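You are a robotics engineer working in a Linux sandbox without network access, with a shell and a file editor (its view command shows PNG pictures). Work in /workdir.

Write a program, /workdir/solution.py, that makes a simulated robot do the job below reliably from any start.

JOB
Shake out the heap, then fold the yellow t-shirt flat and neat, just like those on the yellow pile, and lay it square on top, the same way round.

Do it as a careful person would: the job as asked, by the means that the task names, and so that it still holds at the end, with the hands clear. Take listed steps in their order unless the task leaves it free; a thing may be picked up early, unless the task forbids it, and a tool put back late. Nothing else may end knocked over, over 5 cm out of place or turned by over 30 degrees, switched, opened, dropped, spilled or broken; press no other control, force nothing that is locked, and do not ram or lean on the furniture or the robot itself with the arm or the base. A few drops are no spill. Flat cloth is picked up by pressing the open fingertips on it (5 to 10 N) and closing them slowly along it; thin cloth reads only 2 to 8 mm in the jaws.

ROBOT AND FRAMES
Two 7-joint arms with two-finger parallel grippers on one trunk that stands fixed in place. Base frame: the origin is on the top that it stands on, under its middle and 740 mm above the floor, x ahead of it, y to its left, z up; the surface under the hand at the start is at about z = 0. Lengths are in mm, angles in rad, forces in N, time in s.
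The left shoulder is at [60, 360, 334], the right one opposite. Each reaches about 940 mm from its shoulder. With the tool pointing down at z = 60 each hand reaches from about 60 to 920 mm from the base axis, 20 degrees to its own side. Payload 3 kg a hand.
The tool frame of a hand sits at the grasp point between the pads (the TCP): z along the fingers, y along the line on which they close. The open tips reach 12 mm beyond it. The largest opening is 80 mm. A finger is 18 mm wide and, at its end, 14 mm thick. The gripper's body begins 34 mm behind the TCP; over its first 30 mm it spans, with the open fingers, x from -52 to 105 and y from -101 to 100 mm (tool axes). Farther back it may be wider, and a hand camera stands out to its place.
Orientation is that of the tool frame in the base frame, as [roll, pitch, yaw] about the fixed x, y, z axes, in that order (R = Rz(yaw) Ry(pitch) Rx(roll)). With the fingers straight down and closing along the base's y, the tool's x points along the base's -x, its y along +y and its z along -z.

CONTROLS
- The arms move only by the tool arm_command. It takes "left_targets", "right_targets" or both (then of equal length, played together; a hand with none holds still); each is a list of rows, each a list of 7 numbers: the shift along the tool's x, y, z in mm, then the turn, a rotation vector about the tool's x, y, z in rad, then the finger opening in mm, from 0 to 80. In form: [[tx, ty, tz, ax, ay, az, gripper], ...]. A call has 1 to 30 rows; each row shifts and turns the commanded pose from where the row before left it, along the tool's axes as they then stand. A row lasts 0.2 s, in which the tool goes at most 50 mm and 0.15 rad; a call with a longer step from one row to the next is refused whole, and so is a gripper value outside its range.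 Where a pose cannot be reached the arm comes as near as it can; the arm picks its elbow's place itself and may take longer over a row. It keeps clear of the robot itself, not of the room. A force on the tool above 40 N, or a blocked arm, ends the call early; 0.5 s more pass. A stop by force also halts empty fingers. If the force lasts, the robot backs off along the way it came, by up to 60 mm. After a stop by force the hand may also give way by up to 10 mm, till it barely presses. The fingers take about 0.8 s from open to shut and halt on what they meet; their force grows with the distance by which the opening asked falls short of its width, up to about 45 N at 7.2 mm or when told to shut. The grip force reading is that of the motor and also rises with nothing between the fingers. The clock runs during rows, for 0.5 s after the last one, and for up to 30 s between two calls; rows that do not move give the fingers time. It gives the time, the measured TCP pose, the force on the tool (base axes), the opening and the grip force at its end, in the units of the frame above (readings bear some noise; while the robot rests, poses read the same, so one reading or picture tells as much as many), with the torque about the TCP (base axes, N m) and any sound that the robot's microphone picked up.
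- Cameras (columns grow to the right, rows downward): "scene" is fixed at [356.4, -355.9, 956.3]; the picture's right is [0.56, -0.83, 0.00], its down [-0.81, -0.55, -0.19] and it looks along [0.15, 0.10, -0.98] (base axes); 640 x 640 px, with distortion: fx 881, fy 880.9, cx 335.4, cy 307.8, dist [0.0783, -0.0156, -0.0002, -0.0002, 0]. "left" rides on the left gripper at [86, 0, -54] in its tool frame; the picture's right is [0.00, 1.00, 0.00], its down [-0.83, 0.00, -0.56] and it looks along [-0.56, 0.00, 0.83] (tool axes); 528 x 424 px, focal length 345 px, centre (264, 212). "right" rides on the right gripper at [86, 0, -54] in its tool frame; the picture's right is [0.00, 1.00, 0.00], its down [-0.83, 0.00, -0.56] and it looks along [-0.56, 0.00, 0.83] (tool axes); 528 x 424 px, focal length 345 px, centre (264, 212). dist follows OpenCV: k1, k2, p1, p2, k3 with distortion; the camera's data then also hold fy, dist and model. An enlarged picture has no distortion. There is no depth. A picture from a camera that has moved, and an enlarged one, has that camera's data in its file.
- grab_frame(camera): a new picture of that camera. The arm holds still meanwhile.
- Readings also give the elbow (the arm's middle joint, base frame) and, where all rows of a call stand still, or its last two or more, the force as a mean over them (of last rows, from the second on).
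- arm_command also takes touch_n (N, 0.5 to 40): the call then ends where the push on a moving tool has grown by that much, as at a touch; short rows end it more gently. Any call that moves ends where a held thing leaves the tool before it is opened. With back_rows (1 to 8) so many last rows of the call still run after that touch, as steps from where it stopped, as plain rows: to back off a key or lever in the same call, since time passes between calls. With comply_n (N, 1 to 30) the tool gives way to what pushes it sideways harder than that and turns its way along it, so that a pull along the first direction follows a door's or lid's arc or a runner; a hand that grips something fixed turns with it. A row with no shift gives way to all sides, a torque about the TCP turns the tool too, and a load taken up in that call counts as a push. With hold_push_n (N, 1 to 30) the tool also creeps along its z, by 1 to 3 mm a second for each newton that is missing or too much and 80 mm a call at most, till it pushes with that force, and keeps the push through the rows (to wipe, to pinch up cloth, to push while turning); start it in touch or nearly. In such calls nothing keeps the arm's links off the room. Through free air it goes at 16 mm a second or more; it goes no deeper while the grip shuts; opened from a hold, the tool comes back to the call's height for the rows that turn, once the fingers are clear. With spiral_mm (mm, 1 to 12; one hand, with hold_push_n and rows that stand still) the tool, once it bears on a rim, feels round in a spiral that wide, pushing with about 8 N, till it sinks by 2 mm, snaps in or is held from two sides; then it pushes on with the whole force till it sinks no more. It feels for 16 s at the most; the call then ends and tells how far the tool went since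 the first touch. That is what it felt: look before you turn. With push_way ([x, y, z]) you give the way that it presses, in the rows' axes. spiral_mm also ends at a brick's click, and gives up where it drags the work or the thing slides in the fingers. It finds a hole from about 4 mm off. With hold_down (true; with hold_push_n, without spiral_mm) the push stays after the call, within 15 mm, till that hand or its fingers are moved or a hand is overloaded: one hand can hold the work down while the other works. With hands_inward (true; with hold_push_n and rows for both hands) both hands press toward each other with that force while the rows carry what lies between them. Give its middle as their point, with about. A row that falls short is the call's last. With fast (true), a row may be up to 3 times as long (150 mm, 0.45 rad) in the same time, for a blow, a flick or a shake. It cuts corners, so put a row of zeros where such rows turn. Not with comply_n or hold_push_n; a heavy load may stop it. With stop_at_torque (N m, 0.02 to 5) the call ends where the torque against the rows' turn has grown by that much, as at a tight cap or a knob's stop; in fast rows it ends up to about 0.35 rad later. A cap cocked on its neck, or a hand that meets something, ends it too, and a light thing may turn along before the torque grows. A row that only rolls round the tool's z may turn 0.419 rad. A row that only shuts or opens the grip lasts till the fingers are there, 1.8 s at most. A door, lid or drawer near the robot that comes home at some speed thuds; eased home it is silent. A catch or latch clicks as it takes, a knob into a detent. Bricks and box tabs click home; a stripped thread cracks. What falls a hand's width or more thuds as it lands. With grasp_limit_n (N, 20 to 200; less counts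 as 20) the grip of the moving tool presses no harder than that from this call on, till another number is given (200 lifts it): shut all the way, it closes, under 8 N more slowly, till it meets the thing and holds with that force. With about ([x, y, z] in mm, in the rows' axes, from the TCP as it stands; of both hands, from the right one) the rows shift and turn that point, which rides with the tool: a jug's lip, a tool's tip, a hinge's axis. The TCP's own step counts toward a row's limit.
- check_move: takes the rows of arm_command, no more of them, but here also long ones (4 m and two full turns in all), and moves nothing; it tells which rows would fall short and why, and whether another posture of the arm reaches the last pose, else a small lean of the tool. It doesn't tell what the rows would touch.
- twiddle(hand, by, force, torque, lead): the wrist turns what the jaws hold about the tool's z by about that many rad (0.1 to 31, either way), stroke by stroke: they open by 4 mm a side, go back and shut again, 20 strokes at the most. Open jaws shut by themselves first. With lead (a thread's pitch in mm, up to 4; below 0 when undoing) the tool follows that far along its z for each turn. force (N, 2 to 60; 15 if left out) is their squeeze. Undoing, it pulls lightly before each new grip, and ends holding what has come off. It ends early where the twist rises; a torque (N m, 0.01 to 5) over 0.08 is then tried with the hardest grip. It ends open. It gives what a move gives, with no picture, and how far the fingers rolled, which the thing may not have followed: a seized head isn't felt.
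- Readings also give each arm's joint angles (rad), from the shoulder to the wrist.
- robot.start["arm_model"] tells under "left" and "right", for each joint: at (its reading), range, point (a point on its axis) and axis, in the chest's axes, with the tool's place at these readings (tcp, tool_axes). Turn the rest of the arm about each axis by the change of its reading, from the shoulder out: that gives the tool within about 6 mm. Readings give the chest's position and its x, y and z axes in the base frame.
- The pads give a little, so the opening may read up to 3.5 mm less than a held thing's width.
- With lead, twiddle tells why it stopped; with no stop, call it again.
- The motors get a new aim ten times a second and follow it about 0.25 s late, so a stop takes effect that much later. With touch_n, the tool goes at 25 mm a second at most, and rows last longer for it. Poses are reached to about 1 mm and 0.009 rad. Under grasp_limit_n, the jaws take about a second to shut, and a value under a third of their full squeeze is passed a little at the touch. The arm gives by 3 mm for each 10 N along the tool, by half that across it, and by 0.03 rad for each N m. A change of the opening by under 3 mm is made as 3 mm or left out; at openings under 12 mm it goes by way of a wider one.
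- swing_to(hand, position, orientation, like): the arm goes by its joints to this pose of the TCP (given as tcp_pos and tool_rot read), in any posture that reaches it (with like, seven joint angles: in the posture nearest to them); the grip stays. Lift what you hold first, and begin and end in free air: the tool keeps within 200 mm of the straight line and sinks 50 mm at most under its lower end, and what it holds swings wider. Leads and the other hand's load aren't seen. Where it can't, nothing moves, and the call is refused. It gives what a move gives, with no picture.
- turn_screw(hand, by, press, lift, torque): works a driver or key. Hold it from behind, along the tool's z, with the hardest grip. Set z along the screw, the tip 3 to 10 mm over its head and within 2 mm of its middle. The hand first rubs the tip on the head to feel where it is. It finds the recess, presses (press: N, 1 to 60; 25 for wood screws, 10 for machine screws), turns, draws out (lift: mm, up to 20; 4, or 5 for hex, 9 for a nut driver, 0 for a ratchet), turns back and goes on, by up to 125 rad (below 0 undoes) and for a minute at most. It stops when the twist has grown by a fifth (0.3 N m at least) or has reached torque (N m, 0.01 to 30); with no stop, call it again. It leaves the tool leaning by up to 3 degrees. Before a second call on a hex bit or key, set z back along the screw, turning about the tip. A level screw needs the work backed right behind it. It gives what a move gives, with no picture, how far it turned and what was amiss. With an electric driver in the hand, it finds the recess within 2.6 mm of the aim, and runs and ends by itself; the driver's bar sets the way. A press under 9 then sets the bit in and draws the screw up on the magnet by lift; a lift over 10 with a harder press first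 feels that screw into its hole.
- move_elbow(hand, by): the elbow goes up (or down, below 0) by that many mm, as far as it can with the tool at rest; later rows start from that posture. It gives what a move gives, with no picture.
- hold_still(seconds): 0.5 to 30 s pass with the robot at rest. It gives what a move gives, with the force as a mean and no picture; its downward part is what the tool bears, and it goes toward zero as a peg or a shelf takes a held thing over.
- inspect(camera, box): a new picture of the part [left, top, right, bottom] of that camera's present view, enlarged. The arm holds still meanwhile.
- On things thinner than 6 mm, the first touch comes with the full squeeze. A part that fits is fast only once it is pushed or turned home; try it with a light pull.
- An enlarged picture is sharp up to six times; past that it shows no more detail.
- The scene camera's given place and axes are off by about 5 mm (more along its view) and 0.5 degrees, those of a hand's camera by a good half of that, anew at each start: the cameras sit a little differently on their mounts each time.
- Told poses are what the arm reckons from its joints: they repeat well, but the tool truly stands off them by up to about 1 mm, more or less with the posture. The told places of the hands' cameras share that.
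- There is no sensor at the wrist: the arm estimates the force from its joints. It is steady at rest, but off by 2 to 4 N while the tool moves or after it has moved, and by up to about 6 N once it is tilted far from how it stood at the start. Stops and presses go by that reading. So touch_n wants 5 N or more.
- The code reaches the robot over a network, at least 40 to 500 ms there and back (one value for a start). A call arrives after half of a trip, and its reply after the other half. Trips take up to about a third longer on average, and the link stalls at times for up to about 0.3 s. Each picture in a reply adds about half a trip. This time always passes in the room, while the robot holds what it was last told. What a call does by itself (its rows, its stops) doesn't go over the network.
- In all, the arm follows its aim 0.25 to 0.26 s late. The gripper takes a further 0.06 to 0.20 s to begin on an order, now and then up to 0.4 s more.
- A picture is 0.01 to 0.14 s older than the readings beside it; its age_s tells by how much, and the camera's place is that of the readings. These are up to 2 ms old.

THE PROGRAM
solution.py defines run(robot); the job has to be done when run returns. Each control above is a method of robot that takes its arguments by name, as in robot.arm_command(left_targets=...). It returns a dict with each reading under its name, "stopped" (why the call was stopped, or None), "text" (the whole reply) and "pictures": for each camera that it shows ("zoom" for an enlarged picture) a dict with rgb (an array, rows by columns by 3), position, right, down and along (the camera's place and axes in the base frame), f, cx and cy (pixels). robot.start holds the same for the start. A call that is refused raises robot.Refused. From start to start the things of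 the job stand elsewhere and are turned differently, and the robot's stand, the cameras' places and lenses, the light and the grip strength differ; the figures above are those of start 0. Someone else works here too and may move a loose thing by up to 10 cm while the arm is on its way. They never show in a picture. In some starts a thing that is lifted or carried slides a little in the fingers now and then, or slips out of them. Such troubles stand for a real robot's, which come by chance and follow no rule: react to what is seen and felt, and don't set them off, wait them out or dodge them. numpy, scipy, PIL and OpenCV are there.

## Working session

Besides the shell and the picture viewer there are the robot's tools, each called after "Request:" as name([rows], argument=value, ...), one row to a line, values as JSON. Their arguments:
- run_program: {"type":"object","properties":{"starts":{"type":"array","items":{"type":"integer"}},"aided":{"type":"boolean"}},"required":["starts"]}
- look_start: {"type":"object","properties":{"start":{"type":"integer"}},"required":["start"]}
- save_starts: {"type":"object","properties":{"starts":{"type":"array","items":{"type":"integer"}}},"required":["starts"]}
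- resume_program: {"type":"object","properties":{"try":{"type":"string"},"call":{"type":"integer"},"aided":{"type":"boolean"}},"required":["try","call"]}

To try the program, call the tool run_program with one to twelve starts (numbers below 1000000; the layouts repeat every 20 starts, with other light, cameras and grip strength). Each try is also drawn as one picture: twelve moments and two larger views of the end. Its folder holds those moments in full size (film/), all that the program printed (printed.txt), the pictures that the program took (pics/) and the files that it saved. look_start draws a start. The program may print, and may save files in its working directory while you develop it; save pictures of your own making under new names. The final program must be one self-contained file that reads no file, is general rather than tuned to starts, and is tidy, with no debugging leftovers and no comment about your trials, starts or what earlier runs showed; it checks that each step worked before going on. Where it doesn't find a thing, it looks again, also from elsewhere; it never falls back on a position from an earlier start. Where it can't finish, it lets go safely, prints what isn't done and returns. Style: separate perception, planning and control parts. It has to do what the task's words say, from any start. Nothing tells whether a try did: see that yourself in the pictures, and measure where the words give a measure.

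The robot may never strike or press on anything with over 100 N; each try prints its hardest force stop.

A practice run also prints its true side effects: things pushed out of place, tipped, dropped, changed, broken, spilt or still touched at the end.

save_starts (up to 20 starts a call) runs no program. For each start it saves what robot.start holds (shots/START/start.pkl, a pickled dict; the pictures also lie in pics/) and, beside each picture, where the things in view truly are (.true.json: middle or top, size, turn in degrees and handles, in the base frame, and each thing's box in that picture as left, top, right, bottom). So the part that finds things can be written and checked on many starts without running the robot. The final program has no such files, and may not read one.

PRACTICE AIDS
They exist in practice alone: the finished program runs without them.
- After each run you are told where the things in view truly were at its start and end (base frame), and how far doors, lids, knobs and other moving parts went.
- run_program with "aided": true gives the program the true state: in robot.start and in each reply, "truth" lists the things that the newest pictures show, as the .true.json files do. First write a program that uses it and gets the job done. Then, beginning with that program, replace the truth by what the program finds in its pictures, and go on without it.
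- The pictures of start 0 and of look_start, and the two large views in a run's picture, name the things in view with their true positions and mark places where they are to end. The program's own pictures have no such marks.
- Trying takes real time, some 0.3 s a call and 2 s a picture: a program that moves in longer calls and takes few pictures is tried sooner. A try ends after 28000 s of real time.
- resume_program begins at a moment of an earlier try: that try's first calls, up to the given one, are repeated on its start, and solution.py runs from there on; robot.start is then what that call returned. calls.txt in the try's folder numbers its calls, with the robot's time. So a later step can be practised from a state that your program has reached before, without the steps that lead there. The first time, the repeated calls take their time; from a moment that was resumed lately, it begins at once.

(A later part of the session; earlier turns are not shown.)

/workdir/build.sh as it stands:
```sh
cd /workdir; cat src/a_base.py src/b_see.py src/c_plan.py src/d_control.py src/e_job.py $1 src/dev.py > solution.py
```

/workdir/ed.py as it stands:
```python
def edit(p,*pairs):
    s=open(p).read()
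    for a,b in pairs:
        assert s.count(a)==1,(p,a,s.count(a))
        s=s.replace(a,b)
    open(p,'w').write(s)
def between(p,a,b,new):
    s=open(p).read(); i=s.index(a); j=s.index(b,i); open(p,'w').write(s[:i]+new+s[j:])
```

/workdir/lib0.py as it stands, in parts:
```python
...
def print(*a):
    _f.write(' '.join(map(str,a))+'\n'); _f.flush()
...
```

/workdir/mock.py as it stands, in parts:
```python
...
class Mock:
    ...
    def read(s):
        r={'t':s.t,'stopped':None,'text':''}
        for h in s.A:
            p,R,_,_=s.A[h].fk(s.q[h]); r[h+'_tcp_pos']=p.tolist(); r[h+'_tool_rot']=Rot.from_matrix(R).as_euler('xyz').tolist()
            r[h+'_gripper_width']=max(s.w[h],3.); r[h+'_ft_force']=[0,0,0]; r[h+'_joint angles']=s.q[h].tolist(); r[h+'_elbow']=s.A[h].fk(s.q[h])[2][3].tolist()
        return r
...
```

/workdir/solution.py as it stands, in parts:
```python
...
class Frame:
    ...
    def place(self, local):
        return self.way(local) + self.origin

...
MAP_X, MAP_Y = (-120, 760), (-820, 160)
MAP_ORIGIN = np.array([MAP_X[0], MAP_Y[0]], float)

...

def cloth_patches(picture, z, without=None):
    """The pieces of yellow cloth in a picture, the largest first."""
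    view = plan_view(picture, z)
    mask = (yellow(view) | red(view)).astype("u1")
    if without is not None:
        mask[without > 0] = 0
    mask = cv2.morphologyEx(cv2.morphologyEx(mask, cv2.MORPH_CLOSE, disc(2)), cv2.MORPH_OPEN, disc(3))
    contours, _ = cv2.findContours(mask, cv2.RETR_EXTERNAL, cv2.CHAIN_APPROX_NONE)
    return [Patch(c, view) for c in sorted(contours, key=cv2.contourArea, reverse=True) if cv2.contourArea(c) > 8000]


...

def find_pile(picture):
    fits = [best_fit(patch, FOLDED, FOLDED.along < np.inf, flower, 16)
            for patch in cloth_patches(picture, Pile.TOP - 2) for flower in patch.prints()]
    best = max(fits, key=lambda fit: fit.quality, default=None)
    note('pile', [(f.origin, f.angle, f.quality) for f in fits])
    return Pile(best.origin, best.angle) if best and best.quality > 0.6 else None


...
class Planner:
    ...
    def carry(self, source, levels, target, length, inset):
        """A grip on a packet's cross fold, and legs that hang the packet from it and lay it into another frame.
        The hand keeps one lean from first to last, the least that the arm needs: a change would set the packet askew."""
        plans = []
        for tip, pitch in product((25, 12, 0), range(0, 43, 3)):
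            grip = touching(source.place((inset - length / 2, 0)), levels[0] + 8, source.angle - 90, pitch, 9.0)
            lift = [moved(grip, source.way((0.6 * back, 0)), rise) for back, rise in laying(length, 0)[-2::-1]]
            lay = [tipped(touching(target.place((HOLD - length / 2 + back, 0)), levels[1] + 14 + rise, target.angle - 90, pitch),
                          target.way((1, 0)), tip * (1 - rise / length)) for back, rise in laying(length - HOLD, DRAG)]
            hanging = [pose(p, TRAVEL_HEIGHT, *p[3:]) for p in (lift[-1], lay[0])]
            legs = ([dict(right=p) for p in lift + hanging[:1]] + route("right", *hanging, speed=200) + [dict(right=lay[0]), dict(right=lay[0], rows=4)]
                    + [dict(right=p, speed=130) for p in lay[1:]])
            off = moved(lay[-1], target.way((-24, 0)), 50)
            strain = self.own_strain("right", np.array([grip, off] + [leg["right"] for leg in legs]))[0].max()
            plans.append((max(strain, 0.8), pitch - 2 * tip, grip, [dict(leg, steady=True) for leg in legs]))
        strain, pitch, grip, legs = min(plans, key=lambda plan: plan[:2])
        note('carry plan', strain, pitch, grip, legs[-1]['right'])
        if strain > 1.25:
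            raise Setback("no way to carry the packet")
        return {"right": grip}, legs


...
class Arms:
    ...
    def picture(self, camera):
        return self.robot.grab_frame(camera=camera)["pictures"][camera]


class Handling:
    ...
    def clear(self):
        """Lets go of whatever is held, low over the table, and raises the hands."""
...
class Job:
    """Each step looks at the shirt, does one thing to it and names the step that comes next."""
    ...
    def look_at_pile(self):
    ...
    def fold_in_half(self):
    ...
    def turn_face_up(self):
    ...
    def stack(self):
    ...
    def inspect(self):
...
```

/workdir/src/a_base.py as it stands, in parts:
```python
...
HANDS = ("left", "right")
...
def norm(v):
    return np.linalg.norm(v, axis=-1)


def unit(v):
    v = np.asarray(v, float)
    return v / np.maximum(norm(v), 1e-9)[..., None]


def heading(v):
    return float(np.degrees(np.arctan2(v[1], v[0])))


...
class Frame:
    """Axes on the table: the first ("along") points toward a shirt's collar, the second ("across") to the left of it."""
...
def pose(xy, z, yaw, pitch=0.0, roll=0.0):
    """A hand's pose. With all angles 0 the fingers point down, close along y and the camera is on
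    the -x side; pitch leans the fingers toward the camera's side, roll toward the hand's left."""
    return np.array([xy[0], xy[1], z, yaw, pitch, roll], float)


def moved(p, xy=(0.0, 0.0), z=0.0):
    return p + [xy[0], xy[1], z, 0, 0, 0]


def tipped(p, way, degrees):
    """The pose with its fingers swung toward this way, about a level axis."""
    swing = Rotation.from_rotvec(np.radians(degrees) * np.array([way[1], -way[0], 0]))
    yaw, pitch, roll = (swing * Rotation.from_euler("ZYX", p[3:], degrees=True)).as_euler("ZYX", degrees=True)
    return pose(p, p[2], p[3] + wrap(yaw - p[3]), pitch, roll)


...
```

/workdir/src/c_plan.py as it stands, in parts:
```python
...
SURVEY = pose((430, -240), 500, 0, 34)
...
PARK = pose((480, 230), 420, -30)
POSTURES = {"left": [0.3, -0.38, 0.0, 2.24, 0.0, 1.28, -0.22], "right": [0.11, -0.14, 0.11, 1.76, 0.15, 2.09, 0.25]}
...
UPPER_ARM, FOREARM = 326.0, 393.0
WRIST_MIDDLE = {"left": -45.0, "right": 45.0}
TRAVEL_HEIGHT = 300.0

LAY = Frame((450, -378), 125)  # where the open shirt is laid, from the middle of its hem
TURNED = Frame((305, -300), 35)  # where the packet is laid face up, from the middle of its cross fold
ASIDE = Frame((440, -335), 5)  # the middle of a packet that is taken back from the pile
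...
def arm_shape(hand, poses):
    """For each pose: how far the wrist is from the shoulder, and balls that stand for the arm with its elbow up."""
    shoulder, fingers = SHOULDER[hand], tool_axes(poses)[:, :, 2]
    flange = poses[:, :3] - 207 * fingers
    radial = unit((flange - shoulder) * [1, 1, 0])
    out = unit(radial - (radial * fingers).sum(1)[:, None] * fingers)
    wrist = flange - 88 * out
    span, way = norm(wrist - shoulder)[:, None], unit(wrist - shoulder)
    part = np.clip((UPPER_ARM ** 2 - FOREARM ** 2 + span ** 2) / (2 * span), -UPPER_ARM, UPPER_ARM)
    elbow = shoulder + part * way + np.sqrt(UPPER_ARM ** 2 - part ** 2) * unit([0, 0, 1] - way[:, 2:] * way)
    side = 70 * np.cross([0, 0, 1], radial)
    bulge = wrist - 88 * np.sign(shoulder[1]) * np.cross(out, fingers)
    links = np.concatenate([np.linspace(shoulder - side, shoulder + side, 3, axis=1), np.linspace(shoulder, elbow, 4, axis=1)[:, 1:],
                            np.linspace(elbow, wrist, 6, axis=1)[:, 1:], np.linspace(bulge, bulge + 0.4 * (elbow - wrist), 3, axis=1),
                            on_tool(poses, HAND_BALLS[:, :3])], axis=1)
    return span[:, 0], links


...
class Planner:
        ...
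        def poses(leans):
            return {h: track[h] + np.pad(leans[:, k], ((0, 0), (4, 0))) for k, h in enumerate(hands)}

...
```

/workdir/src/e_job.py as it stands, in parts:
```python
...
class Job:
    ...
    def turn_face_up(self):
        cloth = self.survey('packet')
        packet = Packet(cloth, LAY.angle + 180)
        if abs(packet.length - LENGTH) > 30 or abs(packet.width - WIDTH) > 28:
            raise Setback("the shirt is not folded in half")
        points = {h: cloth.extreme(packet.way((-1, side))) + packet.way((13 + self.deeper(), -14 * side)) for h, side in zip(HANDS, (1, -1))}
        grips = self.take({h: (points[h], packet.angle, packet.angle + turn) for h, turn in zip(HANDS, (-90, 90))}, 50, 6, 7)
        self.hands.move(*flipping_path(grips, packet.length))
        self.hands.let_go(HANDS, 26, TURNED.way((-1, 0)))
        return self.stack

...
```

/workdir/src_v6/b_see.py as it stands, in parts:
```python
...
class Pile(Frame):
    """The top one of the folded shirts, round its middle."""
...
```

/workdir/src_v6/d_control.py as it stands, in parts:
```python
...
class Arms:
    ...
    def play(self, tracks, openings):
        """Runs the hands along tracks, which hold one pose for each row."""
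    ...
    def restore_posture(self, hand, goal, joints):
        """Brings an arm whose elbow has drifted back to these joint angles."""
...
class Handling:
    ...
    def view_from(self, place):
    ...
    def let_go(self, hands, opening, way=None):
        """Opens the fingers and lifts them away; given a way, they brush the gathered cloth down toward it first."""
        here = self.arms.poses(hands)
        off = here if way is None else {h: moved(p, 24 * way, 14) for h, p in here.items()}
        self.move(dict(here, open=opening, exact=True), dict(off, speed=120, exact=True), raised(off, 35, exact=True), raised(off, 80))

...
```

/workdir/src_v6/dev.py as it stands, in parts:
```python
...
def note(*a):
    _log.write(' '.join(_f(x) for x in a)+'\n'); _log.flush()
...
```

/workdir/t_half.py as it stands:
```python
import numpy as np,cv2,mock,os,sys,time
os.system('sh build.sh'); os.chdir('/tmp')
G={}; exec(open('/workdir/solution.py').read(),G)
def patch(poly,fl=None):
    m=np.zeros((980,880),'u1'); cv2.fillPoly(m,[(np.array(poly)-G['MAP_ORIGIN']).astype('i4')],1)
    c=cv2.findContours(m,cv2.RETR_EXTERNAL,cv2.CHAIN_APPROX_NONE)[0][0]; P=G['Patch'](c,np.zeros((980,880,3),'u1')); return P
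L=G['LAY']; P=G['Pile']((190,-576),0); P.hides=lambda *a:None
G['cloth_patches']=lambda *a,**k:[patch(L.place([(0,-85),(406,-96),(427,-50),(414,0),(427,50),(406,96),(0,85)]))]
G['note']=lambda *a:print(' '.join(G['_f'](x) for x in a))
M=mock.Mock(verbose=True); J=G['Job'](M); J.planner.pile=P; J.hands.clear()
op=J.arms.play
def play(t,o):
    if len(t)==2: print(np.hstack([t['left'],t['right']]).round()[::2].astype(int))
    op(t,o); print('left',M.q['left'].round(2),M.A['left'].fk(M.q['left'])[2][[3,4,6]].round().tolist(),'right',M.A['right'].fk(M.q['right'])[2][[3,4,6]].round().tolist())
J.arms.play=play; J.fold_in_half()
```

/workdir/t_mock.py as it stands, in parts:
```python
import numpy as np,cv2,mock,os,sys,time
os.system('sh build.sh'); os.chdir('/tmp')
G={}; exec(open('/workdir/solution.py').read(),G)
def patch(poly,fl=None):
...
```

```bash
cd /workdir; python3 - <<'E'
from ed import *
between('src/c_plan.py','    radial = unit((flange - shoulder) * [1, 1, 0])','    side = 70','''    toward = radial = unit((flange - shoulder) * [1, 1, 0])
    for _ in range(3):
        out = unit(toward - (toward * fingers).sum(1)[:, None] * fingers)
        wrist = flange - 88 * out
        span, way = norm(wrist - shoulder)[:, None], unit(wrist - shoulder)
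        part = np.clip((UPPER_ARM ** 2 - FOREARM ** 2 + span ** 2) / (2 * span), -UPPER_ARM, UPPER_ARM)
        height, up = np.sqrt(UPPER_ARM ** 2 - part ** 2), unit([0, 0, 1] - way[:, 2:] * way)
        elbow = shoulder + part * way + height * up
        toward = flange - elbow - 82 * unit(height * way + (span - part) * up)
''')
E
cat kin.py | head -50; python3 t_half.py | cut -c1-250 | tail -35; head -c 1500 runs/020_start44/calls.txt
```

```text
import pickle,numpy as np
from scipy.spatial.transform import Rotation as Rot
from lib0 import tool,Rz,Ry,Rx,DOWN
S=pickle.load(open('/workdir/shots/0/start.pkl','rb'))
def rod(a,t):
    K=np.array([[0,-a[2],a[1]],[a[2],0,-a[0]],[-a[1],a[0],0]])
    return np.eye(3)+np.sin(t)*K+(1-np.cos(t))*K@K
class Arm:
    def __init__(s,h):
        m=S['arm_model'][h]; s.q0=np.array(m['at']); s.lim=np.array(m['range'])
        s.pt=np.array(m['point'])+[0,0,333.8]; s.ax=np.array(m['axis']); s.ax/=np.linalg.norm(s.ax,axis=1)[:,None]
        s.tcp=np.array(m['tcp'])+[0,0,333.8]; s.R=np.array(m['tool_axes']).T
    def fk(s,q):
        R=np.eye(3);t=np.zeros(3);P=[];A=[]
        for i in range(7):
            P.append(R@s.pt[i]+t);A.append(R@s.ax[i])
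            r=rod(s.ax[i],q[i]-s.q0[i]); t=t+R@(s.pt[i]-r@s.pt[i]); R=R@r
        return R@s.tcp+t,R@s.R,np.array(P),np.array(A)
    def ik(s,p,R,q,it=40,rest=None):
        q=np.array(q,float)
        for k in range(it):
            pc,Rc,P,A=s.fk(q)
            e=np.r_[(p-pc)/300,Rot.from_matrix(R@Rc.T).as_rotvec()]
            if np.linalg.norm(e)<1e-3 and k>2: break
            J=np.vstack([np.cross(A,pc-P).T/300,A.T])
            Ji=J.T@np.linalg.inv(J@J.T+1e-3*np.eye(6))
            mid=s.lim.mean(1);half=(s.lim[:,1]-s.lim[:,0])/2
            g=-0.3*((q-mid)/half)**9; g[2]-=0.03*q[2]
            dq=Ji@e+(np.eye(7)-Ji@J)@g*(k<it-10)
            dq*=min(1,0.3/np.abs(dq).max())
            q=np.clip(q+dq,s.lim[:,0],s.lim[:,1])
        return q,np.linalg.norm(e[:3])*300,np.linalg.norm(e[3:])
    def path(s,q,W,verbose=True):
        for p,R in W:
            p=np.array(p,float);p0,R0,_,_=s.fk(q);rv=Rot.from_matrix(R0.T@R).as_rotvec()
            n=int(max(np.linalg.norm(p-p0)/45,np.linalg.norm(rv)/.14))+1;worst=0;mm=9
            for i in range(1,n+1):
                q,ep,er=s.ik(p0+(p-p0)*i/n,R0@Rot.from_rotvec(rv*i/n).as_matrix(),q,20); worst=max(worst,ep,er*300)
                mm=min(mm,np.minimum(q-s.lim[:,0],s.lim[:,1]-q).min())
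            if verbose: print(p,'err %.0f margin %.2f'%(worst,mm),q.round(2),'elbow',s.fk(q)[2][3].round(),'wrist',s.fk(q)[2][4].round())
        return q
L=Arm('left');Rr=Arm('right')
if __name__=='__main__':
    print(L.fk([0.934, -0.972, -0.593, 2.618, 0.145, 1.051, -1.143])[0], '[379.9, 200.2, 449.5]')
    print(Rr.fk([-0.834, -1.115, 1.21, 3.03, 1.157, 1.161, -0.719])[0],'[324.7, -349.4, 167.6]')
    L.path(L.q0,[([420,-50,400],tool(-45)),([315,-345,200],tool(-60)),([315,-345,10],tool(-60)),([340,-200,620],tool(-60,-20)),([340,-200,720],tool(-60,-70))])
    Rr.path(Rr.q0,[([400,-600,400],tool(0)),([400,-450,400],tool(90,-60)),([350,-200,380],tool(90,-90)),([350,-200,720],tool(60,-70)),([350,-200,150],tool(70,-70))])
look strip 76238
packet [327 -204] 125 size 427 181 out 6.28 full 0.99
half fold {left:[188 -78] right:[187 79]} {left:350 right:348}
grips {left:[283 -4.67 16.30 -130 0.00 5.80] right:[155 -95 16.30 35 0.00 -6.00]}
  plan 17 strain [0.00 0.00 0.50 1.03 0.00 0.15 0.35] at 15 lean [11.89 12.31]
[[ 480  230  420  -30    0    0  389 -198  454    9   26   -1]
 [ 480  230  420  -30    0    0  300 -131  362   26    9   -4]
 [ 480  230  420  -30    0    0  155  -95  316   35    0   -6]
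 [ 449  167  385  -63    0    2  155  -95  316   35    0   -6]
 [ 411  109  351  -97    0    5  155  -95  316   35    0   -6]
 [ 367   56  316 -130    0   12  155  -95  316   35    1   -7]
 [ 283   -5  211 -130   -2   18  155  -95  211   35    4  -15]
 [ 282   -4   77 -130   -2   12  154  -93   77   35    5  -15]
 [ 283   -4   22 -130    0    6  155  -94   22   35    0   -6]]
     t=10.5 17 {'l': ([283, -4, 22], 'err 0', 'mar 0.23 j4', 'own 221', 'q3 -0.0'), 'r': ([155, -94, 22], 'err 0', 'mar 0.10 j4', 'own 119', 'q3 0.4')} gap (38, 12, 3, 3) jump 0.68
left [ 0.97  0.4  -0.03  2.62 -0.48  0.03 -0.85] [[175.0, 197.0, 593.0], [254.0, 96.0, 222.0], [275.0, 2.0, 122.0]] right [[178.0, -246.0, 616.0], [197.0, -145.0, 237.0], [149.0, -85.0, 122.0]]
     t=12.0 5 {'l': ([283, -4, 22], 'err 0', 'mar 0.42 j4', 'own 242', 'q3 -0.0'), 'r': ([155, -94, 22], 'err 0', 'mar 0.18 j4', 'own 119', 'q3 0.3')} gap (55, 0, 3, 3) jump 0.03
     t=12.9 2 {'l': ([283, -4, 22], 'err 0', 'mar 0.42 j4', 'own 242', 'q3 -0.0'), 'r': ([155, -94, 22], 'err 0', 'mar 0.17 j4', 'own 119', 'q3 0.3')} gap (55, 0, 3, 3) jump 0.02
  plan 15 strain [0.00 0.35 0.35 0.71 0.00 0.21 1.23] at 5 lean [27 28]
[[ 284   -5   29 -130   -1   10  156  -95   29   35    2  -15]
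 [ 297  -24   79 -130   -1   16  169 -114   79   35    4  -28]
 [ 333  -76  126 -130   -7   22  205 -166  125   35   14  -25]
 [ 383 -148  145 -130   -9   23  255 -237  145   35   27    6]
 [ 433 -220  133 -130  -23    0  304 -309  132   35   22    5]
 [ 470 -272   92 -130  -23  -10  341 -361   92   35   16    9]
 [ 482 -290   52 -131  -17    3  353 -379   52   35   12    1]
 [ 483 -292   36 -131  -11    5  354 -380   36   35   10    0]]
BAD  t=16.4 15 {'l': ([483, -292, 36], 'err 0', 'mar 0.37 j4', 'own 235', 'q3 0.3'), 'r': ([354, -380, 36], 'err 0', 'mar 0.09 j4', 'own 78', 'q3 -0.3')} gap (-7, 5, 3, 4) jump 0.45
left [ 0.74  1.09  0.32  1.22 -0.16  0.72 -1.28] [[275.0, 126.0, 410.0], [446.0, -175.0, 225.0], [489.0, -270.0, 134.0]] right [[194.0, -351.0, 632.0], [297.0, -378.0, 254.0], [368.0, -370.0, 135.0]]
  plan 5 strain [0.00 0.50 0.07 0.54 0.00 0.00 1.06] at 3 lean [5.88 3.37]
[[ 483 -292   36 -131  -11    5  354 -380   36   35   10    0]
 [ 497 -311   50 -131  -11    5  368 -400   50   35   10    0]
 [ 497 -311  130 -131  -17    6  368 -400  130   35   12   -4]]
     t=17.9 5 {'l': ([497, -311, 130], 'err 0', 'mar 0.57 j2', 'own 335', 'q3 0.4'), 'r': ([368, -400, 130], 'err 0', 'mar 0.12 j4', 'own 137', 'q3 -0.3')} gap (63, 0, 3, 3) jump 0.20
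left [ 0.72  1.01  0.35  1.15 -0.03  0.86 -1.35] [[272.0, 134.0, 438.0], [466.0, -184.0, 313.0], [508.0, -282.0, 225.0]] right [[72.0, -383.0, 659.0], [311.0, -389.0, 348.0], [381.0, -383.0, 228.0]]
1 1.6 s arm_command
2 2.4 s arm_command
3 3.3 s arm_command
4 5.5 s arm_command
5 5.6 s grab_frame
6 9.8 s arm_command
7 10.0 s grab_frame
8 13.2 s arm_command
9 14.8 s arm_command
10 21.2 s arm_command
11 28.9 s arm_command
12 30.3 s arm_command
13 32.1 s arm_command
14 34.4 s arm_command
15 36.1 s swing_to
16 36.2 s grab_frame
17 40.3 s arm_command
18 41.9 s arm_command
19 52.5 s arm_command
20 60.0 s arm_command
21 61.4 s arm_command
22 63.2 s arm_command
23 65.5 s arm_command
24 65.6 s grab_frame
25 70.9 s arm_command
26 72.5 s arm_command
27 73.9 s arm_command
28 76.3 s arm_command
29 83.9 s arm_command
30 84.9 s arm_command
31 86.9 s arm_command
32 91.0 s arm_command
33 91.1 s grab_frame
34 95.5 s arm_command
35 97.2 s arm_command
36 103.6 s arm_command
37 111.0 s arm_command
38 112.5 s arm_command
39 114.3 s arm_command
40 116.5 s arm_command
41 118.0 s swing_to
42 118.1 s grab_frame
43 121.6 s arm_command
44 123.2 s arm_command
45 125.6 s arm_command
46 133.1 s arm_command
47 134.6 s arm_command
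48 136.5 s arm_command
49 138.8 s arm_command
50 138.9 s grab_frame
51 143.6 s arm_command
52 145.2 s arm_command
53 151.6 s arm_command
54 158.9 s arm_command
55 159.8 s arm_command
56 161.8 s arm_command
57 166.2 s arm_command
58 166.4 s grab_frame
59 173.5 s arm_command
60 175.1 s arm_command
61 181.6 s arm_command
62 185.0 s arm_command
63 187.6 s arm_command
64 195.1 s arm_command
65 196.1 s arm_command
66 198.4 s arm_command
67 203.4 s arm_command
68 203.5 s grab_frame
6
```

```bash
cd /workdir; python3 - <<'E'
from ed import *
edit('src/c_plan.py',
("    for _ in range(3):\n","    side = np.cross([0, 0, 1], radial)\n    aloft = [0, 0, 1] + ELBOW_OUT[hand] * side\n    for _ in range(3):\n"),
("unit([0, 0, 1] - way[:, 2:] * way)","square_to(way, aloft)"),
("unit(toward - (toward * fingers).sum(1)[:, None] * fingers)","square_to(fingers, toward)"),
("    side = 70 * np.cross([0, 0, 1], radial)\n",""),
("np.linspace(shoulder - side, shoulder + side, 3","np.linspace(shoulder - 70 * side, shoulder + 70 * side, 3"),
("TRAVEL_HEIGHT = 300.0","ELBOW_OUT = {\"left\": 0.3, \"right\": 0.0}\nTRAVEL_HEIGHT = 300.0"),
)
edit('src/a_base.py',("def heading(v):",'''def square_to(axes, v):
    """The direction of the part of v that is square to these unit vectors."""
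    return unit(v - (v * axes).sum(-1)[..., None] * axes)


def heading(v):'''))
E
python3 t_half.py | cut -c1-250 | tail -33
```

```text
half fold {left:[188 -78] right:[187 79]} {left:350 right:348}
grips {left:[283 -4.67 16.30 -130 0.00 5.80] right:[155 -95 16.30 35 0.00 -6.00]}
  plan 17 strain [0.00 0.00 0.50 1.03 0.00 0.10 0.19] at 15 lean [4.82 11.83]
[[ 480  230  420  -30    0    0  389 -198  454    9   25   -1]
 [ 480  230  420  -30    0    0  300 -131  362   26    8   -5]
 [ 480  230  420  -30    0    0  155  -95  316   35    0   -6]
 [ 449  167  385  -63   -1    2  155  -95  316   35    0   -6]
 [ 411  109  351  -97   -1    5  155  -95  316   35    1   -8]
 [ 367   56  316 -130   -3    9  155  -95  316   35    3  -10]
 [ 283   -5  211 -130   -4   10  155  -95  211   35    6  -15]
 [ 282   -4   77 -130   -3    6  154  -93   77   35    6  -15]
 [ 283   -4   22 -130    0    6  155  -94   22   35    0   -6]]
     t=10.5 17 {'l': ([283, -4, 22], 'err 0', 'mar 0.29 j4', 'own 237', 'q3 -0.1'), 'r': ([155, -94, 22], 'err 0', 'mar 0.10 j4', 'own 119', 'q3 0.4')} gap (42, 13, 2, 3) jump 0.68
left [ 1.11  0.4  -0.08  2.64 -0.08  0.01 -1.16] [[155.0, 186.0, 593.0], [228.0, 88.0, 220.0], [275.0, 2.0, 122.0]] right [[176.0, -245.0, 617.0], [196.0, -146.0, 237.0], [149.0, -85.0, 122.0]]
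     t=12.0 5 {'l': ([283, -4, 22], 'err 0', 'mar 0.40 j4', 'own 242', 'q3 -0.1'), 'r': ([155, -94, 22], 'err 0', 'mar 0.17 j4', 'own 119', 'q3 0.3')} gap (55, 0, 3, 3) jump 0.03
     t=12.9 2 {'l': ([283, -4, 22], 'err 0', 'mar 0.40 j4', 'own 242', 'q3 -0.1'), 'r': ([155, -94, 22], 'err 0', 'mar 0.17 j4', 'own 119', 'q3 0.2')} gap (55, 0, 3, 3) jump 0.02
  plan 15 strain [0.00 0.00 0.32 0.62 0.00 0.01 0.74] at 8 lean [27 28]
[[ 284   -5   29 -130   -5    7  156  -95   29   35    5  -14]
 [ 297  -24   79 -130  -12   10  169 -114   79   35   12  -21]
 [ 333  -76  126 -130  -19   17  205 -166  125   35   22  -12]
 [ 383 -148  145 -130  -20   20  255 -237  145   35   28    2]
 [ 433 -220  133 -130  -26    5  304 -309  132   35   23    2]
 [ 470 -272   92 -130  -19   -5  341 -361   92   35   17    4]
 [ 482 -290   52 -131  -15    5  353 -379   52   35   14   -2]
 [ 483 -292   36 -131  -10   10  354 -380   36   35   13   -3]]
     t=16.4 15 {'l': ([483, -292, 36], 'err 0', 'mar 0.35 j4', 'own 240', 'q3 0.3'), 'r': ([354, -380, 36], 'err 0', 'mar 0.11 j4', 'own 80', 'q3 -0.2')} gap (30, 5, 4, 3) jump 0.44
left [ 0.77  1.05  0.27  1.31 -0.17  0.6  -1.25] [[269.0, 125.0, 421.0], [434.0, -169.0, 218.0], [482.0, -267.0, 133.0]] right [[195.0, -363.0, 631.0], [311.0, -385.0, 257.0], [370.0, -362.0, 133.0]]
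  plan 5 strain [0.00 0.13 0.00 0.53 0.00 0.00 0.80] at 3 lean [4.35 4.67]
[[ 483 -292   36 -131  -10   10  354 -380   36   35   13   -3]
 [ 497 -311   50 -131  -10   10  368 -400   50   35   13   -3]
 [ 497 -311  130 -131  -15   10  368 -400  130   35   14   -8]]
     t=17.9 5 {'l': ([497, -311, 130], 'err 0', 'mar 0.62 j2', 'own 327', 'q3 0.3'), 'r': ([368, -400, 130], 'err 0', 'mar 0.12 j4', 'own 138', 'q3 -0.1')} gap (42, 0, 3, 4) jump 0.19
left [ 0.75  0.96  0.31  1.22 -0.06  0.76 -1.32] [[265.0, 133.0, 450.0], [452.0, -182.0, 309.0], [500.0, -282.0, 226.0]] right [[75.0, -367.0, 660.0], [311.0, -378.0, 347.0], [380.0, -375.0, 226.0]]
```

```bash
cd /workdir; cat > x/back.py <<'E'

def run(robot):
    job = Job(robot)
    job.look_at_pile()
    move = job.hands.move
    def split(*legs):
        k = [i for i, l in enumerate(legs) if l.get('rows', 0) >= 3]
        if not k: return move(*legs)
        move(*legs[:k[0] + 1])
        for c in ('left', 'right'): job.arms.picture(c)
        move(*legs[k[0] + 1:])
    job.hands.move = split
    job.fold_in_half()
    job.turn_face_up()
    job.stack()
    job.stackings = 5
    job.inspect()
E
cat > t_back.py <<'E'
import numpy as np,cv2,mock,os,sys,time
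os.system('sh build.sh'); os.chdir('/tmp')
G={}; exec(open('/workdir/solution.py').read(),G)
def patch(poly,fl=None):
    m=np.zeros((980,880),'u1'); cv2.fillPoly(m,[(np.array(poly)-G['MAP_ORIGIN']).astype('i4')],1)
    c=cv2.findContours(m,cv2.RETR_EXTERNAL,cv2.CHAIN_APPROX_NONE)[0][0]; P=G['Patch'](c,np.zeros((980,880,3),'u1')); P.prints=lambda least=0:[fl] if fl else []; return P
F=G['Frame']; T=G['TURNED']; R=np.array([(-1,-1),(1,-1),(1,1),(-1,1)])/2
for (pc,hd),(o,a,sz) in list(zip((((250,-575),7),((102,-553),11),((103,-566),-4),((190,-576),-10)),(((375,-275),-53,(228,175)),((380,-290),-49,(217,170)),((385,-270),-58,(220,185)),((365,-280),-50,(235,180)))))[:int(sys.argv[1])]:
  P=G['Pile'](pc,hd); P.hides=lambda *a:None; G['find_pile']=lambda p:P
  it=iter([patch(F(o,a).place(R*sz)),patch(T.place(R*sz+[113,0]),T)]); G['cloth_patches']=lambda *a,**k:[next(it)]
  G['note']=lambda *a:print(' '.join(G['_f'](x) for x in a)) if len(sys.argv)>2 or a[0] in('SETBACK','carry plan','grips') or (a[0]=='  plan' and max(a[3])>0.7) else None
  M=mock.Mock(verbose=len(sys.argv)>2); J=G['Job'](M); J.planner.pile=P; J.hands.clear(); J.turn_face_up(); J.stack()
E
python3 t_back.py 4 | cut -c1-250; sh build.sh x/back.py
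```

```text
   SWING right [-0.3  -0.16  0.48  1.76  0.18  2.1   0.2 ] -> [ 0.11 -0.14  0.11  1.76  0.15  2.09  0.25]
Traceback (most recent call last):
  File "/workdir/t_back.py", line 12, in <module>
    M=mock.Mock(verbose=len(sys.argv)>2); J=G['Job'](M); J.planner.pile=P; J.hands.clear(); J.turn_face_up(); J.stack()
                                                                                            ~~~~~~~~~~~~~~^^
  File "<string>", line 1020, in turn_face_up
  File "<string>", line 891, in take
  File "<string>", line 468, in pinches
  File "<string>", line 444, in own_strain
  File "<string>", line 409, in arm_shape
  File "<string>", line 96, in tool_axes
  File "scipy/spatial/transform/_rotation.pyx", line 1428, in scipy.spatial.transform._rotation.Rotation.from_euler
  File "scipy/spatial/transform/_rotation.pyx", line 541, in scipy.spatial.transform._rotation._format_angles
ValueError: Expected `angles` to be at most 2-dimensional with width equal to number of axes specified, got (0,) for shape
```

```bash
cd /workdir; sed -i 's/Packet(cloth, LAY.angle + 180)/Packet(cloth, LAY.angle - 180)/' src/e_job.py; python3 t_back.py 4 | grep -v SWING| cut -c1-250; sh build.sh x/back.py
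```

```text
grips {left:[373 -151 18.30 -143 0.00 7.00] right:[255 -239 18.30 37 0.00 -7.00]}
  plan 20 strain [0.00 0.00 0.00 1.52 0.00 3.46 0.73] at 18 lean [17.16 24]
Traceback (most recent call last):
  File "/workdir/t_back.py", line 12, in <module>
    M=mock.Mock(verbose=len(sys.argv)>2); J=G['Job'](M); J.planner.pile=P; J.hands.clear(); J.turn_face_up(); J.stack()
                                                                                            ~~~~~~~~~~~~~~^^
  File "<string>", line 1020, in turn_face_up
  File "<string>", line 892, in take
  File "<string>", line 808, in take
  File "<string>", line 785, in move
  File "<string>", line 498, in tracks
  File "<string>", line 530, in leant
Setback: no room for the arms
```

```bash
cd /workdir; python3 - <<'E'
from ed import *
edit('src/c_plan.py',
("    toward = radial = unit((flange - shoulder) * [1, 1, 0])\n","    radial = unit((flange - shoulder) * [1, 1, 0])\n    toward = straight = square_to(fingers, radial)\n"),
("        toward = flange - elbow - 82 * unit(height * way + (span - part) * up)\n","""        toward = flange - elbow - 82 * unit(height * way + (span - part) * up)
        toward += straight * np.maximum(0, 50 - (toward * straight).sum(1))[:, None]
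"""))
E
python3 t_half.py | cut -c1-250 | grep -E "plan|grips|t=" | tail -9; python3 t_back.py 4 | grep -v SWING| cut -c1-250; sh build.sh x/back.py
```

```text
grips {left:[283 -4.67 16.30 -130 0.00 5.80] right:[155 -95 16.30 35 0.00 -6.00]}
  plan 17 strain [0.00 0.00 0.50 1.03 0.00 0.10 0.19] at 15 lean [4.82 11.83]
     t=10.5 17 {'l': ([283, -4, 22], 'err 0', 'mar 0.29 j4', 'own 237', 'q3 -0.1'), 'r': ([155, -94, 22], 'err 0', 'mar 0.10 j4', 'own 119', 'q3 0.4')} gap (42, 13, 2, 3) jump 0.68
     t=12.0 5 {'l': ([283, -4, 22], 'err 0', 'mar 0.40 j4', 'own 242', 'q3 -0.1'), 'r': ([155, -94, 22], 'err 0', 'mar 0.17 j4', 'own 119', 'q3 0.3')} gap (55, 0, 3, 3) jump 0.03
     t=12.9 2 {'l': ([283, -4, 22], 'err 0', 'mar 0.40 j4', 'own 242', 'q3 -0.1'), 'r': ([155, -94, 22], 'err 0', 'mar 0.17 j4', 'own 119', 'q3 0.2')} gap (55, 0, 3, 3) jump 0.02
  plan 15 strain [0.00 0.00 0.32 0.62 0.00 0.05 0.75] at 8 lean [27 28]
     t=16.4 15 {'l': ([483, -292, 36], 'err 0', 'mar 0.35 j4', 'own 240', 'q3 0.3'), 'r': ([354, -380, 36], 'err 0', 'mar 0.11 j4', 'own 79', 'q3 -0.2')} gap (29, 5, 4, 3) jump 0.42
  plan 5 strain [0.00 0.13 0.00 0.51 0.00 0.00 0.77] at 3 lean [4.10 4.34]
     t=17.9 5 {'l': ([497, -311, 130], 'err 0', 'mar 0.62 j2', 'own 327', 'q3 0.3'), 'r': ([368, -400, 130], 'err 0', 'mar 0.12 j4', 'own 137', 'q3 -0.1')} gap (42, 0, 3, 3) jump 0.19
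grips {left:[375 -149 20 -143 -18.00 7.00] right:[258 -238 21 22 24 -6.76]}
  plan 18 strain [0.00 0.00 0.00 0.74 0.00 0.00 1.00] at 16 lean [2.42 3.81]
  plan 5 strain [0.00 0.00 0.00 0.93 0.00 1.72 0.69] at 3 lean [8.77 13.97]
Traceback (most recent call last):
  File "/workdir/t_back.py", line 12, in <module>
    M=mock.Mock(verbose=len(sys.argv)>2); J=G['Job'](M); J.planner.pile=P; J.hands.clear(); J.turn_face_up(); J.stack()
                                                                                            ~~~~~~~~~~~~~~^^
  File "<string>", line 1024, in turn_face_up
  File "<string>", line 817, in let_go
  File "<string>", line 787, in move
  File "<string>", line 500, in tracks
  File "<string>", line 532, in leant
Setback: no room for the arms
```

```bash
cd /workdir; sed -i 's/TURNED = Frame((305, -300), 35)/TURNED = Frame((330, -305), 30)/' src/c_plan.py;  python3 t_back.py 4 | grep -v SWING| cut -c1-250; sh build.sh x/back.py
```

```text
grips {left:[375 -149 20 -143 -18.00 7.00] right:[258 -238 21 22 24 -6.76]}
  plan 18 strain [0.00 0.00 0.00 0.74 0.00 0.00 1.00] at 16 lean [2.42 3.81]
  plan 40 strain [0.00 0.00 0.16 0.68 0.00 0.12 0.77] at 1 lean [16.86 14.98]
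  plan 5 strain [0.00 0.00 0.00 0.78 0.00 1.33 0.51] at 3 lean [5.34 5.99]
Traceback (most recent call last):
  File "/workdir/t_back.py", line 12, in <module>
    M=mock.Mock(verbose=len(sys.argv)>2); J=G['Job'](M); J.planner.pile=P; J.hands.clear(); J.turn_face_up(); J.stack()
                                                                                            ~~~~~~~~~~~~~~^^
  File "<string>", line 1024, in turn_face_up
  File "<string>", line 817, in let_go
  File "<string>", line 787, in move
  File "<string>", line 500, in tracks
  File "<string>", line 532, in leant
Setback: no room for the arms
```

```bash
cd /workdir; sed -i 's/raised(off, 35, exact=True), raised(off, 80))/raised(off, 80, speed=200))/' src/d_control.py;  python3 t_back.py 4 | grep -v SWING| cut -c1-250; sh build.sh x/back.py
```

```text
grips {left:[375 -149 20 -143 -18.00 7.00] right:[258 -238 21 22 24 -6.76]}
  plan 18 strain [0.00 0.00 0.00 0.74 0.00 0.00 1.00] at 16 lean [2.42 3.81]
  plan 40 strain [0.00 0.00 0.16 0.68 0.00 0.12 0.77] at 1 lean [16.86 14.98]
carry plan 0.80 -29 [345 -299 23 -60 21 9.00] [170 -588 71 -74 18.95 27]
grips {right:[345 -299 23 -60 21 9.00]}
grips {left:[372 -170 20 -139 -18.00 7.00] right:[266 -263 21 26 24 -6.76]}
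  plan 18 strain [0.00 0.00 0.00 0.89 0.00 0.00 0.98] at 16 lean [3.21 4.69]
carry plan 0.80 -17 [351 -298 23 -60 33 9.00] [28 -572 71 -64 30 29]
grips {right:[351 -298 23 -60 33 9.00]}
grips {left:[401 -146 19.17 -148 -6.00 7.00] right:[269 -228 20 32 18.00 -7.00]}
  plan 20 strain [0.00 0.00 0.00 0.66 0.00 0.00 0.91] at 18 lean [8.20 5.33]
BAD  t=11.1 20 {'l': ([401, -145, 25], 'err 0', 'mar 0.78 j4', 'own 273', 'q3 -0.0'), 'r': ([270, -227, 26], 'err 0', 'mar 0.10 j4', 'own 82', 'q3 0.1')} gap (1, 18, 3, 4) jump 0.39
BAD  t=12.6 5 {'l': ([401, -145, 25], 'err 0', 'mar 0.93 j6', 'own 308', 'q3 -0.0'), 'r': ([270, -227, 26], 'err 0', 'mar 0.11 j4', 'own 82', 'q3 0.1')} gap (6, 0, 3, 4) jump 0.00
BAD  t=13.5 2 {'l': ([401, -145, 25], 'err 0', 'mar 0.93 j6', 'own 308', 'q3 -0.0'), 'r': ([270, -227, 26], 'err 0', 'mar 0.11 j4', 'own 82', 'q3 0.1')} gap (6, 0, 3, 4) jump 0.00
carry plan 0.80 -20 [350 -298 23 -60 30 9.00] [26 -565 71 -80 27 28]
grips {right:[350 -298 23 -60 30 9.00]}
  plan 43 strain [0.81 0.00 0.64 0.00] at 37 lean [0.00]
grips {left:[357 -150 20 -125 -18.00 6.76] right:[242 -247 21 40 24 -7.00]}
  plan 18 strain [0.00 0.00 0.00 0.86 0.00 0.00 0.88] at 14 lean [6.09 5.62]
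BAD  t=10.7 18 {'l': ([358, -148, 26], 'err 0', 'mar 0.71 j4', 'own 273', 'q3 0.1'), 'r': ([243, -245, 26], 'err 0', 'mar 0.08 j4', 'own 58', 'q3 0.2')} gap (6, 16, 3, 4) jump 0.40
BAD  t=12.2 5 {'l': ([358, -148, 26], 'err 0', 'mar 0.80 j6', 'own 293', 'q3 0.1'), 'r': ([243, -245, 26], 'err 0', 'mar 0.08 j4', 'own 58', 'q3 0.2')} gap (5, 3, 2, 4) jump 0.00
BAD  t=13.1 2 {'l': ([358, -148, 26], 'err 0', 'mar 0.81 j6', 'own 294', 'q3 0.1'), 'r': ([243, -245, 26], 'err 0', 'mar 0.08 j4', 'own 58', 'q3 0.2')} gap (5, 0, 2, 4) jump 0.00
  plan 37 strain [0.00 0.00 0.13 0.84 0.00 0.52 1.00] at 1 lean [15.19 22]
BAD  t=19.6 30 {'l': ([408, -171, 130], 'err 0', 'mar 0.50 j6', 'own 272', 'q3 0.1'), 'r': ([485, -304, 130], 'err 0', 'mar 0.08 j4', 'own 64', 'q3 -0.1')} gap (11, 0, 3, 4) jump 0.31
carry plan 0.80 -17 [344 -303 23 -60 33 9.00] [106 -566 71 -85 30 29]
grips {right:[344 -303 23 -60 33 9.00]}
```

Request:
resume_program(try="020_start42", call=69, aided=true)

```text
start 42: the program ran to its end; ended at 241 s after 8 calls; force stops 0; side effects: poppy tee is still touched; picture: runs/021_start42/film.png
truly, at the start (base frame, mm): yellow t-shirt middle [311.0, -352.0, 32.0], its own corners (two of the hem, then the upper outer ends) [[315.0, -431.0, 1.0], [306.0, -359.0, 1.0], [409.0, -303.0, 1.0], [234.0, -407.0, 1.0]], the middle of its top edge [333.0, -268.0, 5.0], 20% lying open; caddy leaflet middle [624.0, 35.0, 133.0], turned -90.0 degrees; checked cloth middle [545.0, -605.0, 18.0], its own corners [[558.0, -573.0, 1.0], [453.0, -569.0, 37.0], [486.0, -541.0, 25.0], [600.0, -737.0, 6.0]], 30% lying open; folded yellow t-shirt middle [252.0, -580.0, 31.0], turned -83.0 degrees; folded yellow t-shirt middle [263.0, -571.0, 10.0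], turned -86.0 degrees
truly, at the end (base frame, mm): yellow t-shirt middle [304.0, -177.0, 8.0], its own corners (two of the hem, then the upper outer ends) [[459.0, -344.0, 17.0], [424.0, -353.0, 12.0], [269.0, -61.0, 13.0], [222.0, -105.0, 22.0]], the middle of its top edge [199.0, -26.0, 13.0], 48% lying open; teal caddy middle [245.0, 135.0, 13.0], turned -90.0 degrees; caddy leaflet middle [624.0, 35.0, 133.0], turned -90.0 degrees
EXC Setback('the left hand fell short')
```

```bash
cd /workdir; cut -c1-420 runs/021_start42/log.txt | head -40; tail -12 runs/021_start42/calls.txt
```

```text
  plan 6 strain [0.00 0.00 0.00 0.00] at 0 lean [0.00]
 #1 t=216.2/2  r[249 -549 379] w80.0 F[1, 2, 2] q3=-0.3 e[-59 -359 638] 
 #2 TRUE right [[467 -344 17.00] [424 -354 12.00] [279 -62 12.00] [234 -104 21]] [190 -23 2.00] 0.50 37 box [[125 -82 15.00] [378 -406 9.00] [507 -313 13.00] [224 19.00 2.00]]
pile [[[247 -580] 6.82 0.95]]
  plan 7 strain [0.00 0.00 0.00 0.00] at 0 lean [0.00]
 #3 t=219.9/8  r[431 -241 500] w80.0 F[0, 1, 2] q3=0.1 e[98 -345 658] 
 #4 TRUE right [[467 -344 17.00] [424 -354 12.00] [279 -62 12.00] [234 -104 21]] [190 -23 2.00] 0.50 37 box [[125 -82 15.00] [378 -406 9.00] [507 -313 13.00] [224 19.00 2.00]]
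look strip 73323
packet [308 -192] 127 size 429 174 out 7.10 full 0.98
half fold {left:[183 -77] right:[190 72]} {left:337 right:352}
grips {left:[261 1.34 17.17 -113 -6.00 5.20] right:[136 -83 17.17 22 -6.00 -5.80]}
  plan 17 strain [0.00 0.00 0.41 0.77 0.00 0.87 0.32] at 15 lean [3.88 12.82]
 #5 t=229.8/22  l[261 2.10 22] w48.0 F[0, 1, 3] q3=-2.0 e[367 442 409] r[134 -79 25] w48.0 F[-1, -2, 3] q3=2.7 e[26 -200 617] 
 #6 t=231.4/34 PUSH l[261 2.00 19.30] w48.0 F[0, 0, 2] q3=-2.0 e[368 441 407] r[135 -79 23] w48.0 F[0, -2, 4] q3=2.7 e[29 -197 615] 
 #7 t=238.3/79 PUSH l[261 1.40 16.70] w3.8 F[3, 0, 6] q3=-2.0 e[369 440 405] r[134 -79 19.80] w2.0 F[1, -1, 6] q3=2.8 e[31 -193 613] 
  plan 15 strain [0.00 0.00 0.24 0.62 0.00 0.00 0.84] at 7 lean [31 27]
 #8 t=241.2/104  l[261 0.90 29] w3.8 F[-1, 0, 4] q3=-2.0 e[364 456 404] r[136 -82 24] w2.0 F[0, -1, 2] q3=2.9 e[82 -205 621]  right hand out of reach, approached as far as the arm can: row 1 (row 1: joint 3, 4 at its end (1 is at the shoulder); short by 6.0 mm and 0.105 rad)
EXC path(grips, strip.way((-1, 0)), {}, travels, 20, 15, 0.65))
    ~~~~~~~~~~~~~~~^^^^^^^^^^^^^^^^^^^^^^^^^^^^^^^^^^^^^^^^^^^^^^^^^^^^^^^^^^^^^^^^^^^^^
  File "solution.py", line 1071, in split
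    if not k: return move(*legs)
                     ~~~~^^^^^^^
  File "solution.py", line 787, in move
    self.arms.play(*self.planner.tracks(self.arms.poses(), self.arms.opening, legs))
    ~~~~~~~~~~~~~~^^^^^^^^^^^^^^^^^^^^^^^^^^^^^^^^^^^^^^^^^^^^^^^^^^^^^^^^^^^^^^^^^^
  File "solution.py", line 727, in play
    raise Setback("the %s hand fell short" % h)
<run_path>.Setback: the left hand fell short

66 205.7 s arm_command
67 210.1 s arm_command
68 214.1 s swing_to
69 214.2 s grab_frame
70 216.2 s arm_command
71 216.4 s grab_frame
72 219.9 s arm_command
73 220.1 s grab_frame
74 229.8 s arm_command
75 231.4 s arm_command
76 238.3 s arm_command
77 241.2 s arm_command
```

```bash
cd /workdir; cp -r src src_v7; cat > x/kin1.py <<'E'

def run(robot):
    job = Job(robot); A=job.arms; job.planner.pile=Pile((247,-580),7)
    raw=robot._r
    def q(): return ' '.join(h[0]+str(np.round(A.readings[h+'_joint angles'],1).tolist()) for h in HANDS)
    def go(pairs, step=45):
        tr={h:[A.pose(h)] for h in HANDS}
        for P in pairs:
            ch={h:P[h]-tr[h][-1] if h in P else np.zeros(6) for h in HANDS}
            n=int(np.ceil(max(1,*(max(norm(c[:3])/step,norm(c[3:])/(step/6)) for c in ch.values()))))
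            for h in HANDS: tr[h]+=[tr[h][-1]+ch[h]*k/n for k in range(1,n+1)]
        A.play({h:np.array(t[1:]) for h,t in tr.items()},{h:[0.]*(len(tr[h])-1) for h in HANDS})
    S=Frame((315,-197),127)
    def pair(along,z,d,a,b,ra,rb):
        return dict(left=tipped(pose(S.place((along,-d/2)),z,S.angle-270,-a),-S.way((1,0)),ra),right=tipped(pose(S.place((along,d/2)),z,S.angle-90,b),-S.way((1,0)),rb))
    for d,a,b,r0,r1 in [(135,20,15,18,-10),(120,20,15,18,-10),(120,30,25,18,-10),(120,30,25,18,10),(120,40,25,18,-20),(120,20,35,18,-20),(105,35,35,18,-15),(120,10,30,18,-15)]:
        note('=====',d,a,b,r0,r1)
        try:
            job.hands.view_from(SURVEY) if 0 else None
            first=pair(-205,55,d,a,b,r0,0)
            go([{h:pose(p,330,p[3]) for h,p in A.poses().items()}],100)
            go([dict(left=PARK,right=pose((430,-420),300,35))],100)
            A.restore_posture('left',PARK,POSTURES['left']); A.restore_posture('right',pose((430,-420),300,35),[-0.15,-0.3,0,2.5,0,0.95,-0.75])
            go([dict(left=pose((560,-100),330,-100)),dict(left=moved(first['left'],(20,20),150)),dict(left=first['left'])],100)
            go([dict(right=moved(first['right'],(-20,-20),60)),first],60)
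            note('   start',q())
            path=[pair(-205+175*(1-np.cos(t)),55+140*np.sin(t),d,a,b,r0+(r1-r0)*t/np.pi,0) for t in np.radians([15,30,45,60,75,90,105,120,135,150,165,180])]
            go(path,50)
            note('   end',q())
        except Setback as e:
            note('   FAIL',str(e)[:80],q()); note(A.readings['text'][:0])
            with suppress(Setback): go([dict(left=moved(A.pose('left'),(40,30),30),right=moved(A.pose('right'),(0,0),30))])
        with suppress(Setback): go([dict(left=moved(A.pose('left'),(50,40),100),right=moved(A.pose('right'),(0,0),100))])
        with suppress(Setback): go([dict(left=PARK)],100)
        with suppress(Setback): go([dict(right=pose((400,-250),300,35))],100)
E
sh build.sh x/kin1.py
```

```text
(no output)
```

Request:
resume_program(try="020_start42", call=69, aided=true)

```text
start 42: the program ran to its end; ended at 377 s after 74 calls; force stops 0; side effects: care leaflet was pushed out of place; picture: runs/022_start42/film.png
truly, at the start (base frame, mm): yellow t-shirt middle [311.0, -352.0, 32.0], its own corners (two of the hem, then the upper outer ends) [[315.0, -431.0, 1.0], [306.0, -359.0, 1.0], [409.0, -303.0, 1.0], [234.0, -407.0, 1.0]], the middle of its top edge [333.0, -268.0, 5.0], 20% lying open; caddy leaflet middle [624.0, 35.0, 133.0], turned -90.0 degrees; checked cloth middle [545.0, -605.0, 18.0], its own corners [[558.0, -573.0, 1.0], [453.0, -569.0, 37.0], [486.0, -541.0, 25.0], [600.0, -737.0, 6.0]], 30% lying open; folded yellow t-shirt middle [252.0, -580.0, 31.0], turned -83.0 degrees; folded yellow t-shirt middle [263.0, -571.0, 10.0], turned -86.0 degrees
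truly, at the end (base frame, mm): yellow t-shirt middle [307.0, -180.0, 8.0], its own corners (two of the hem, then the upper outer ends) [[467.0, -344.0, 17.0], [424.0, -354.0, 12.0], [279.0, -62.0, 12.0], [234.0, -104.0, 21.0]], the middle of its top edge [190.0, -23.0, 2.0], 50% lying open; caddy leaflet middle [606.0, 124.0, 133.0], turned -91.0 degrees
```

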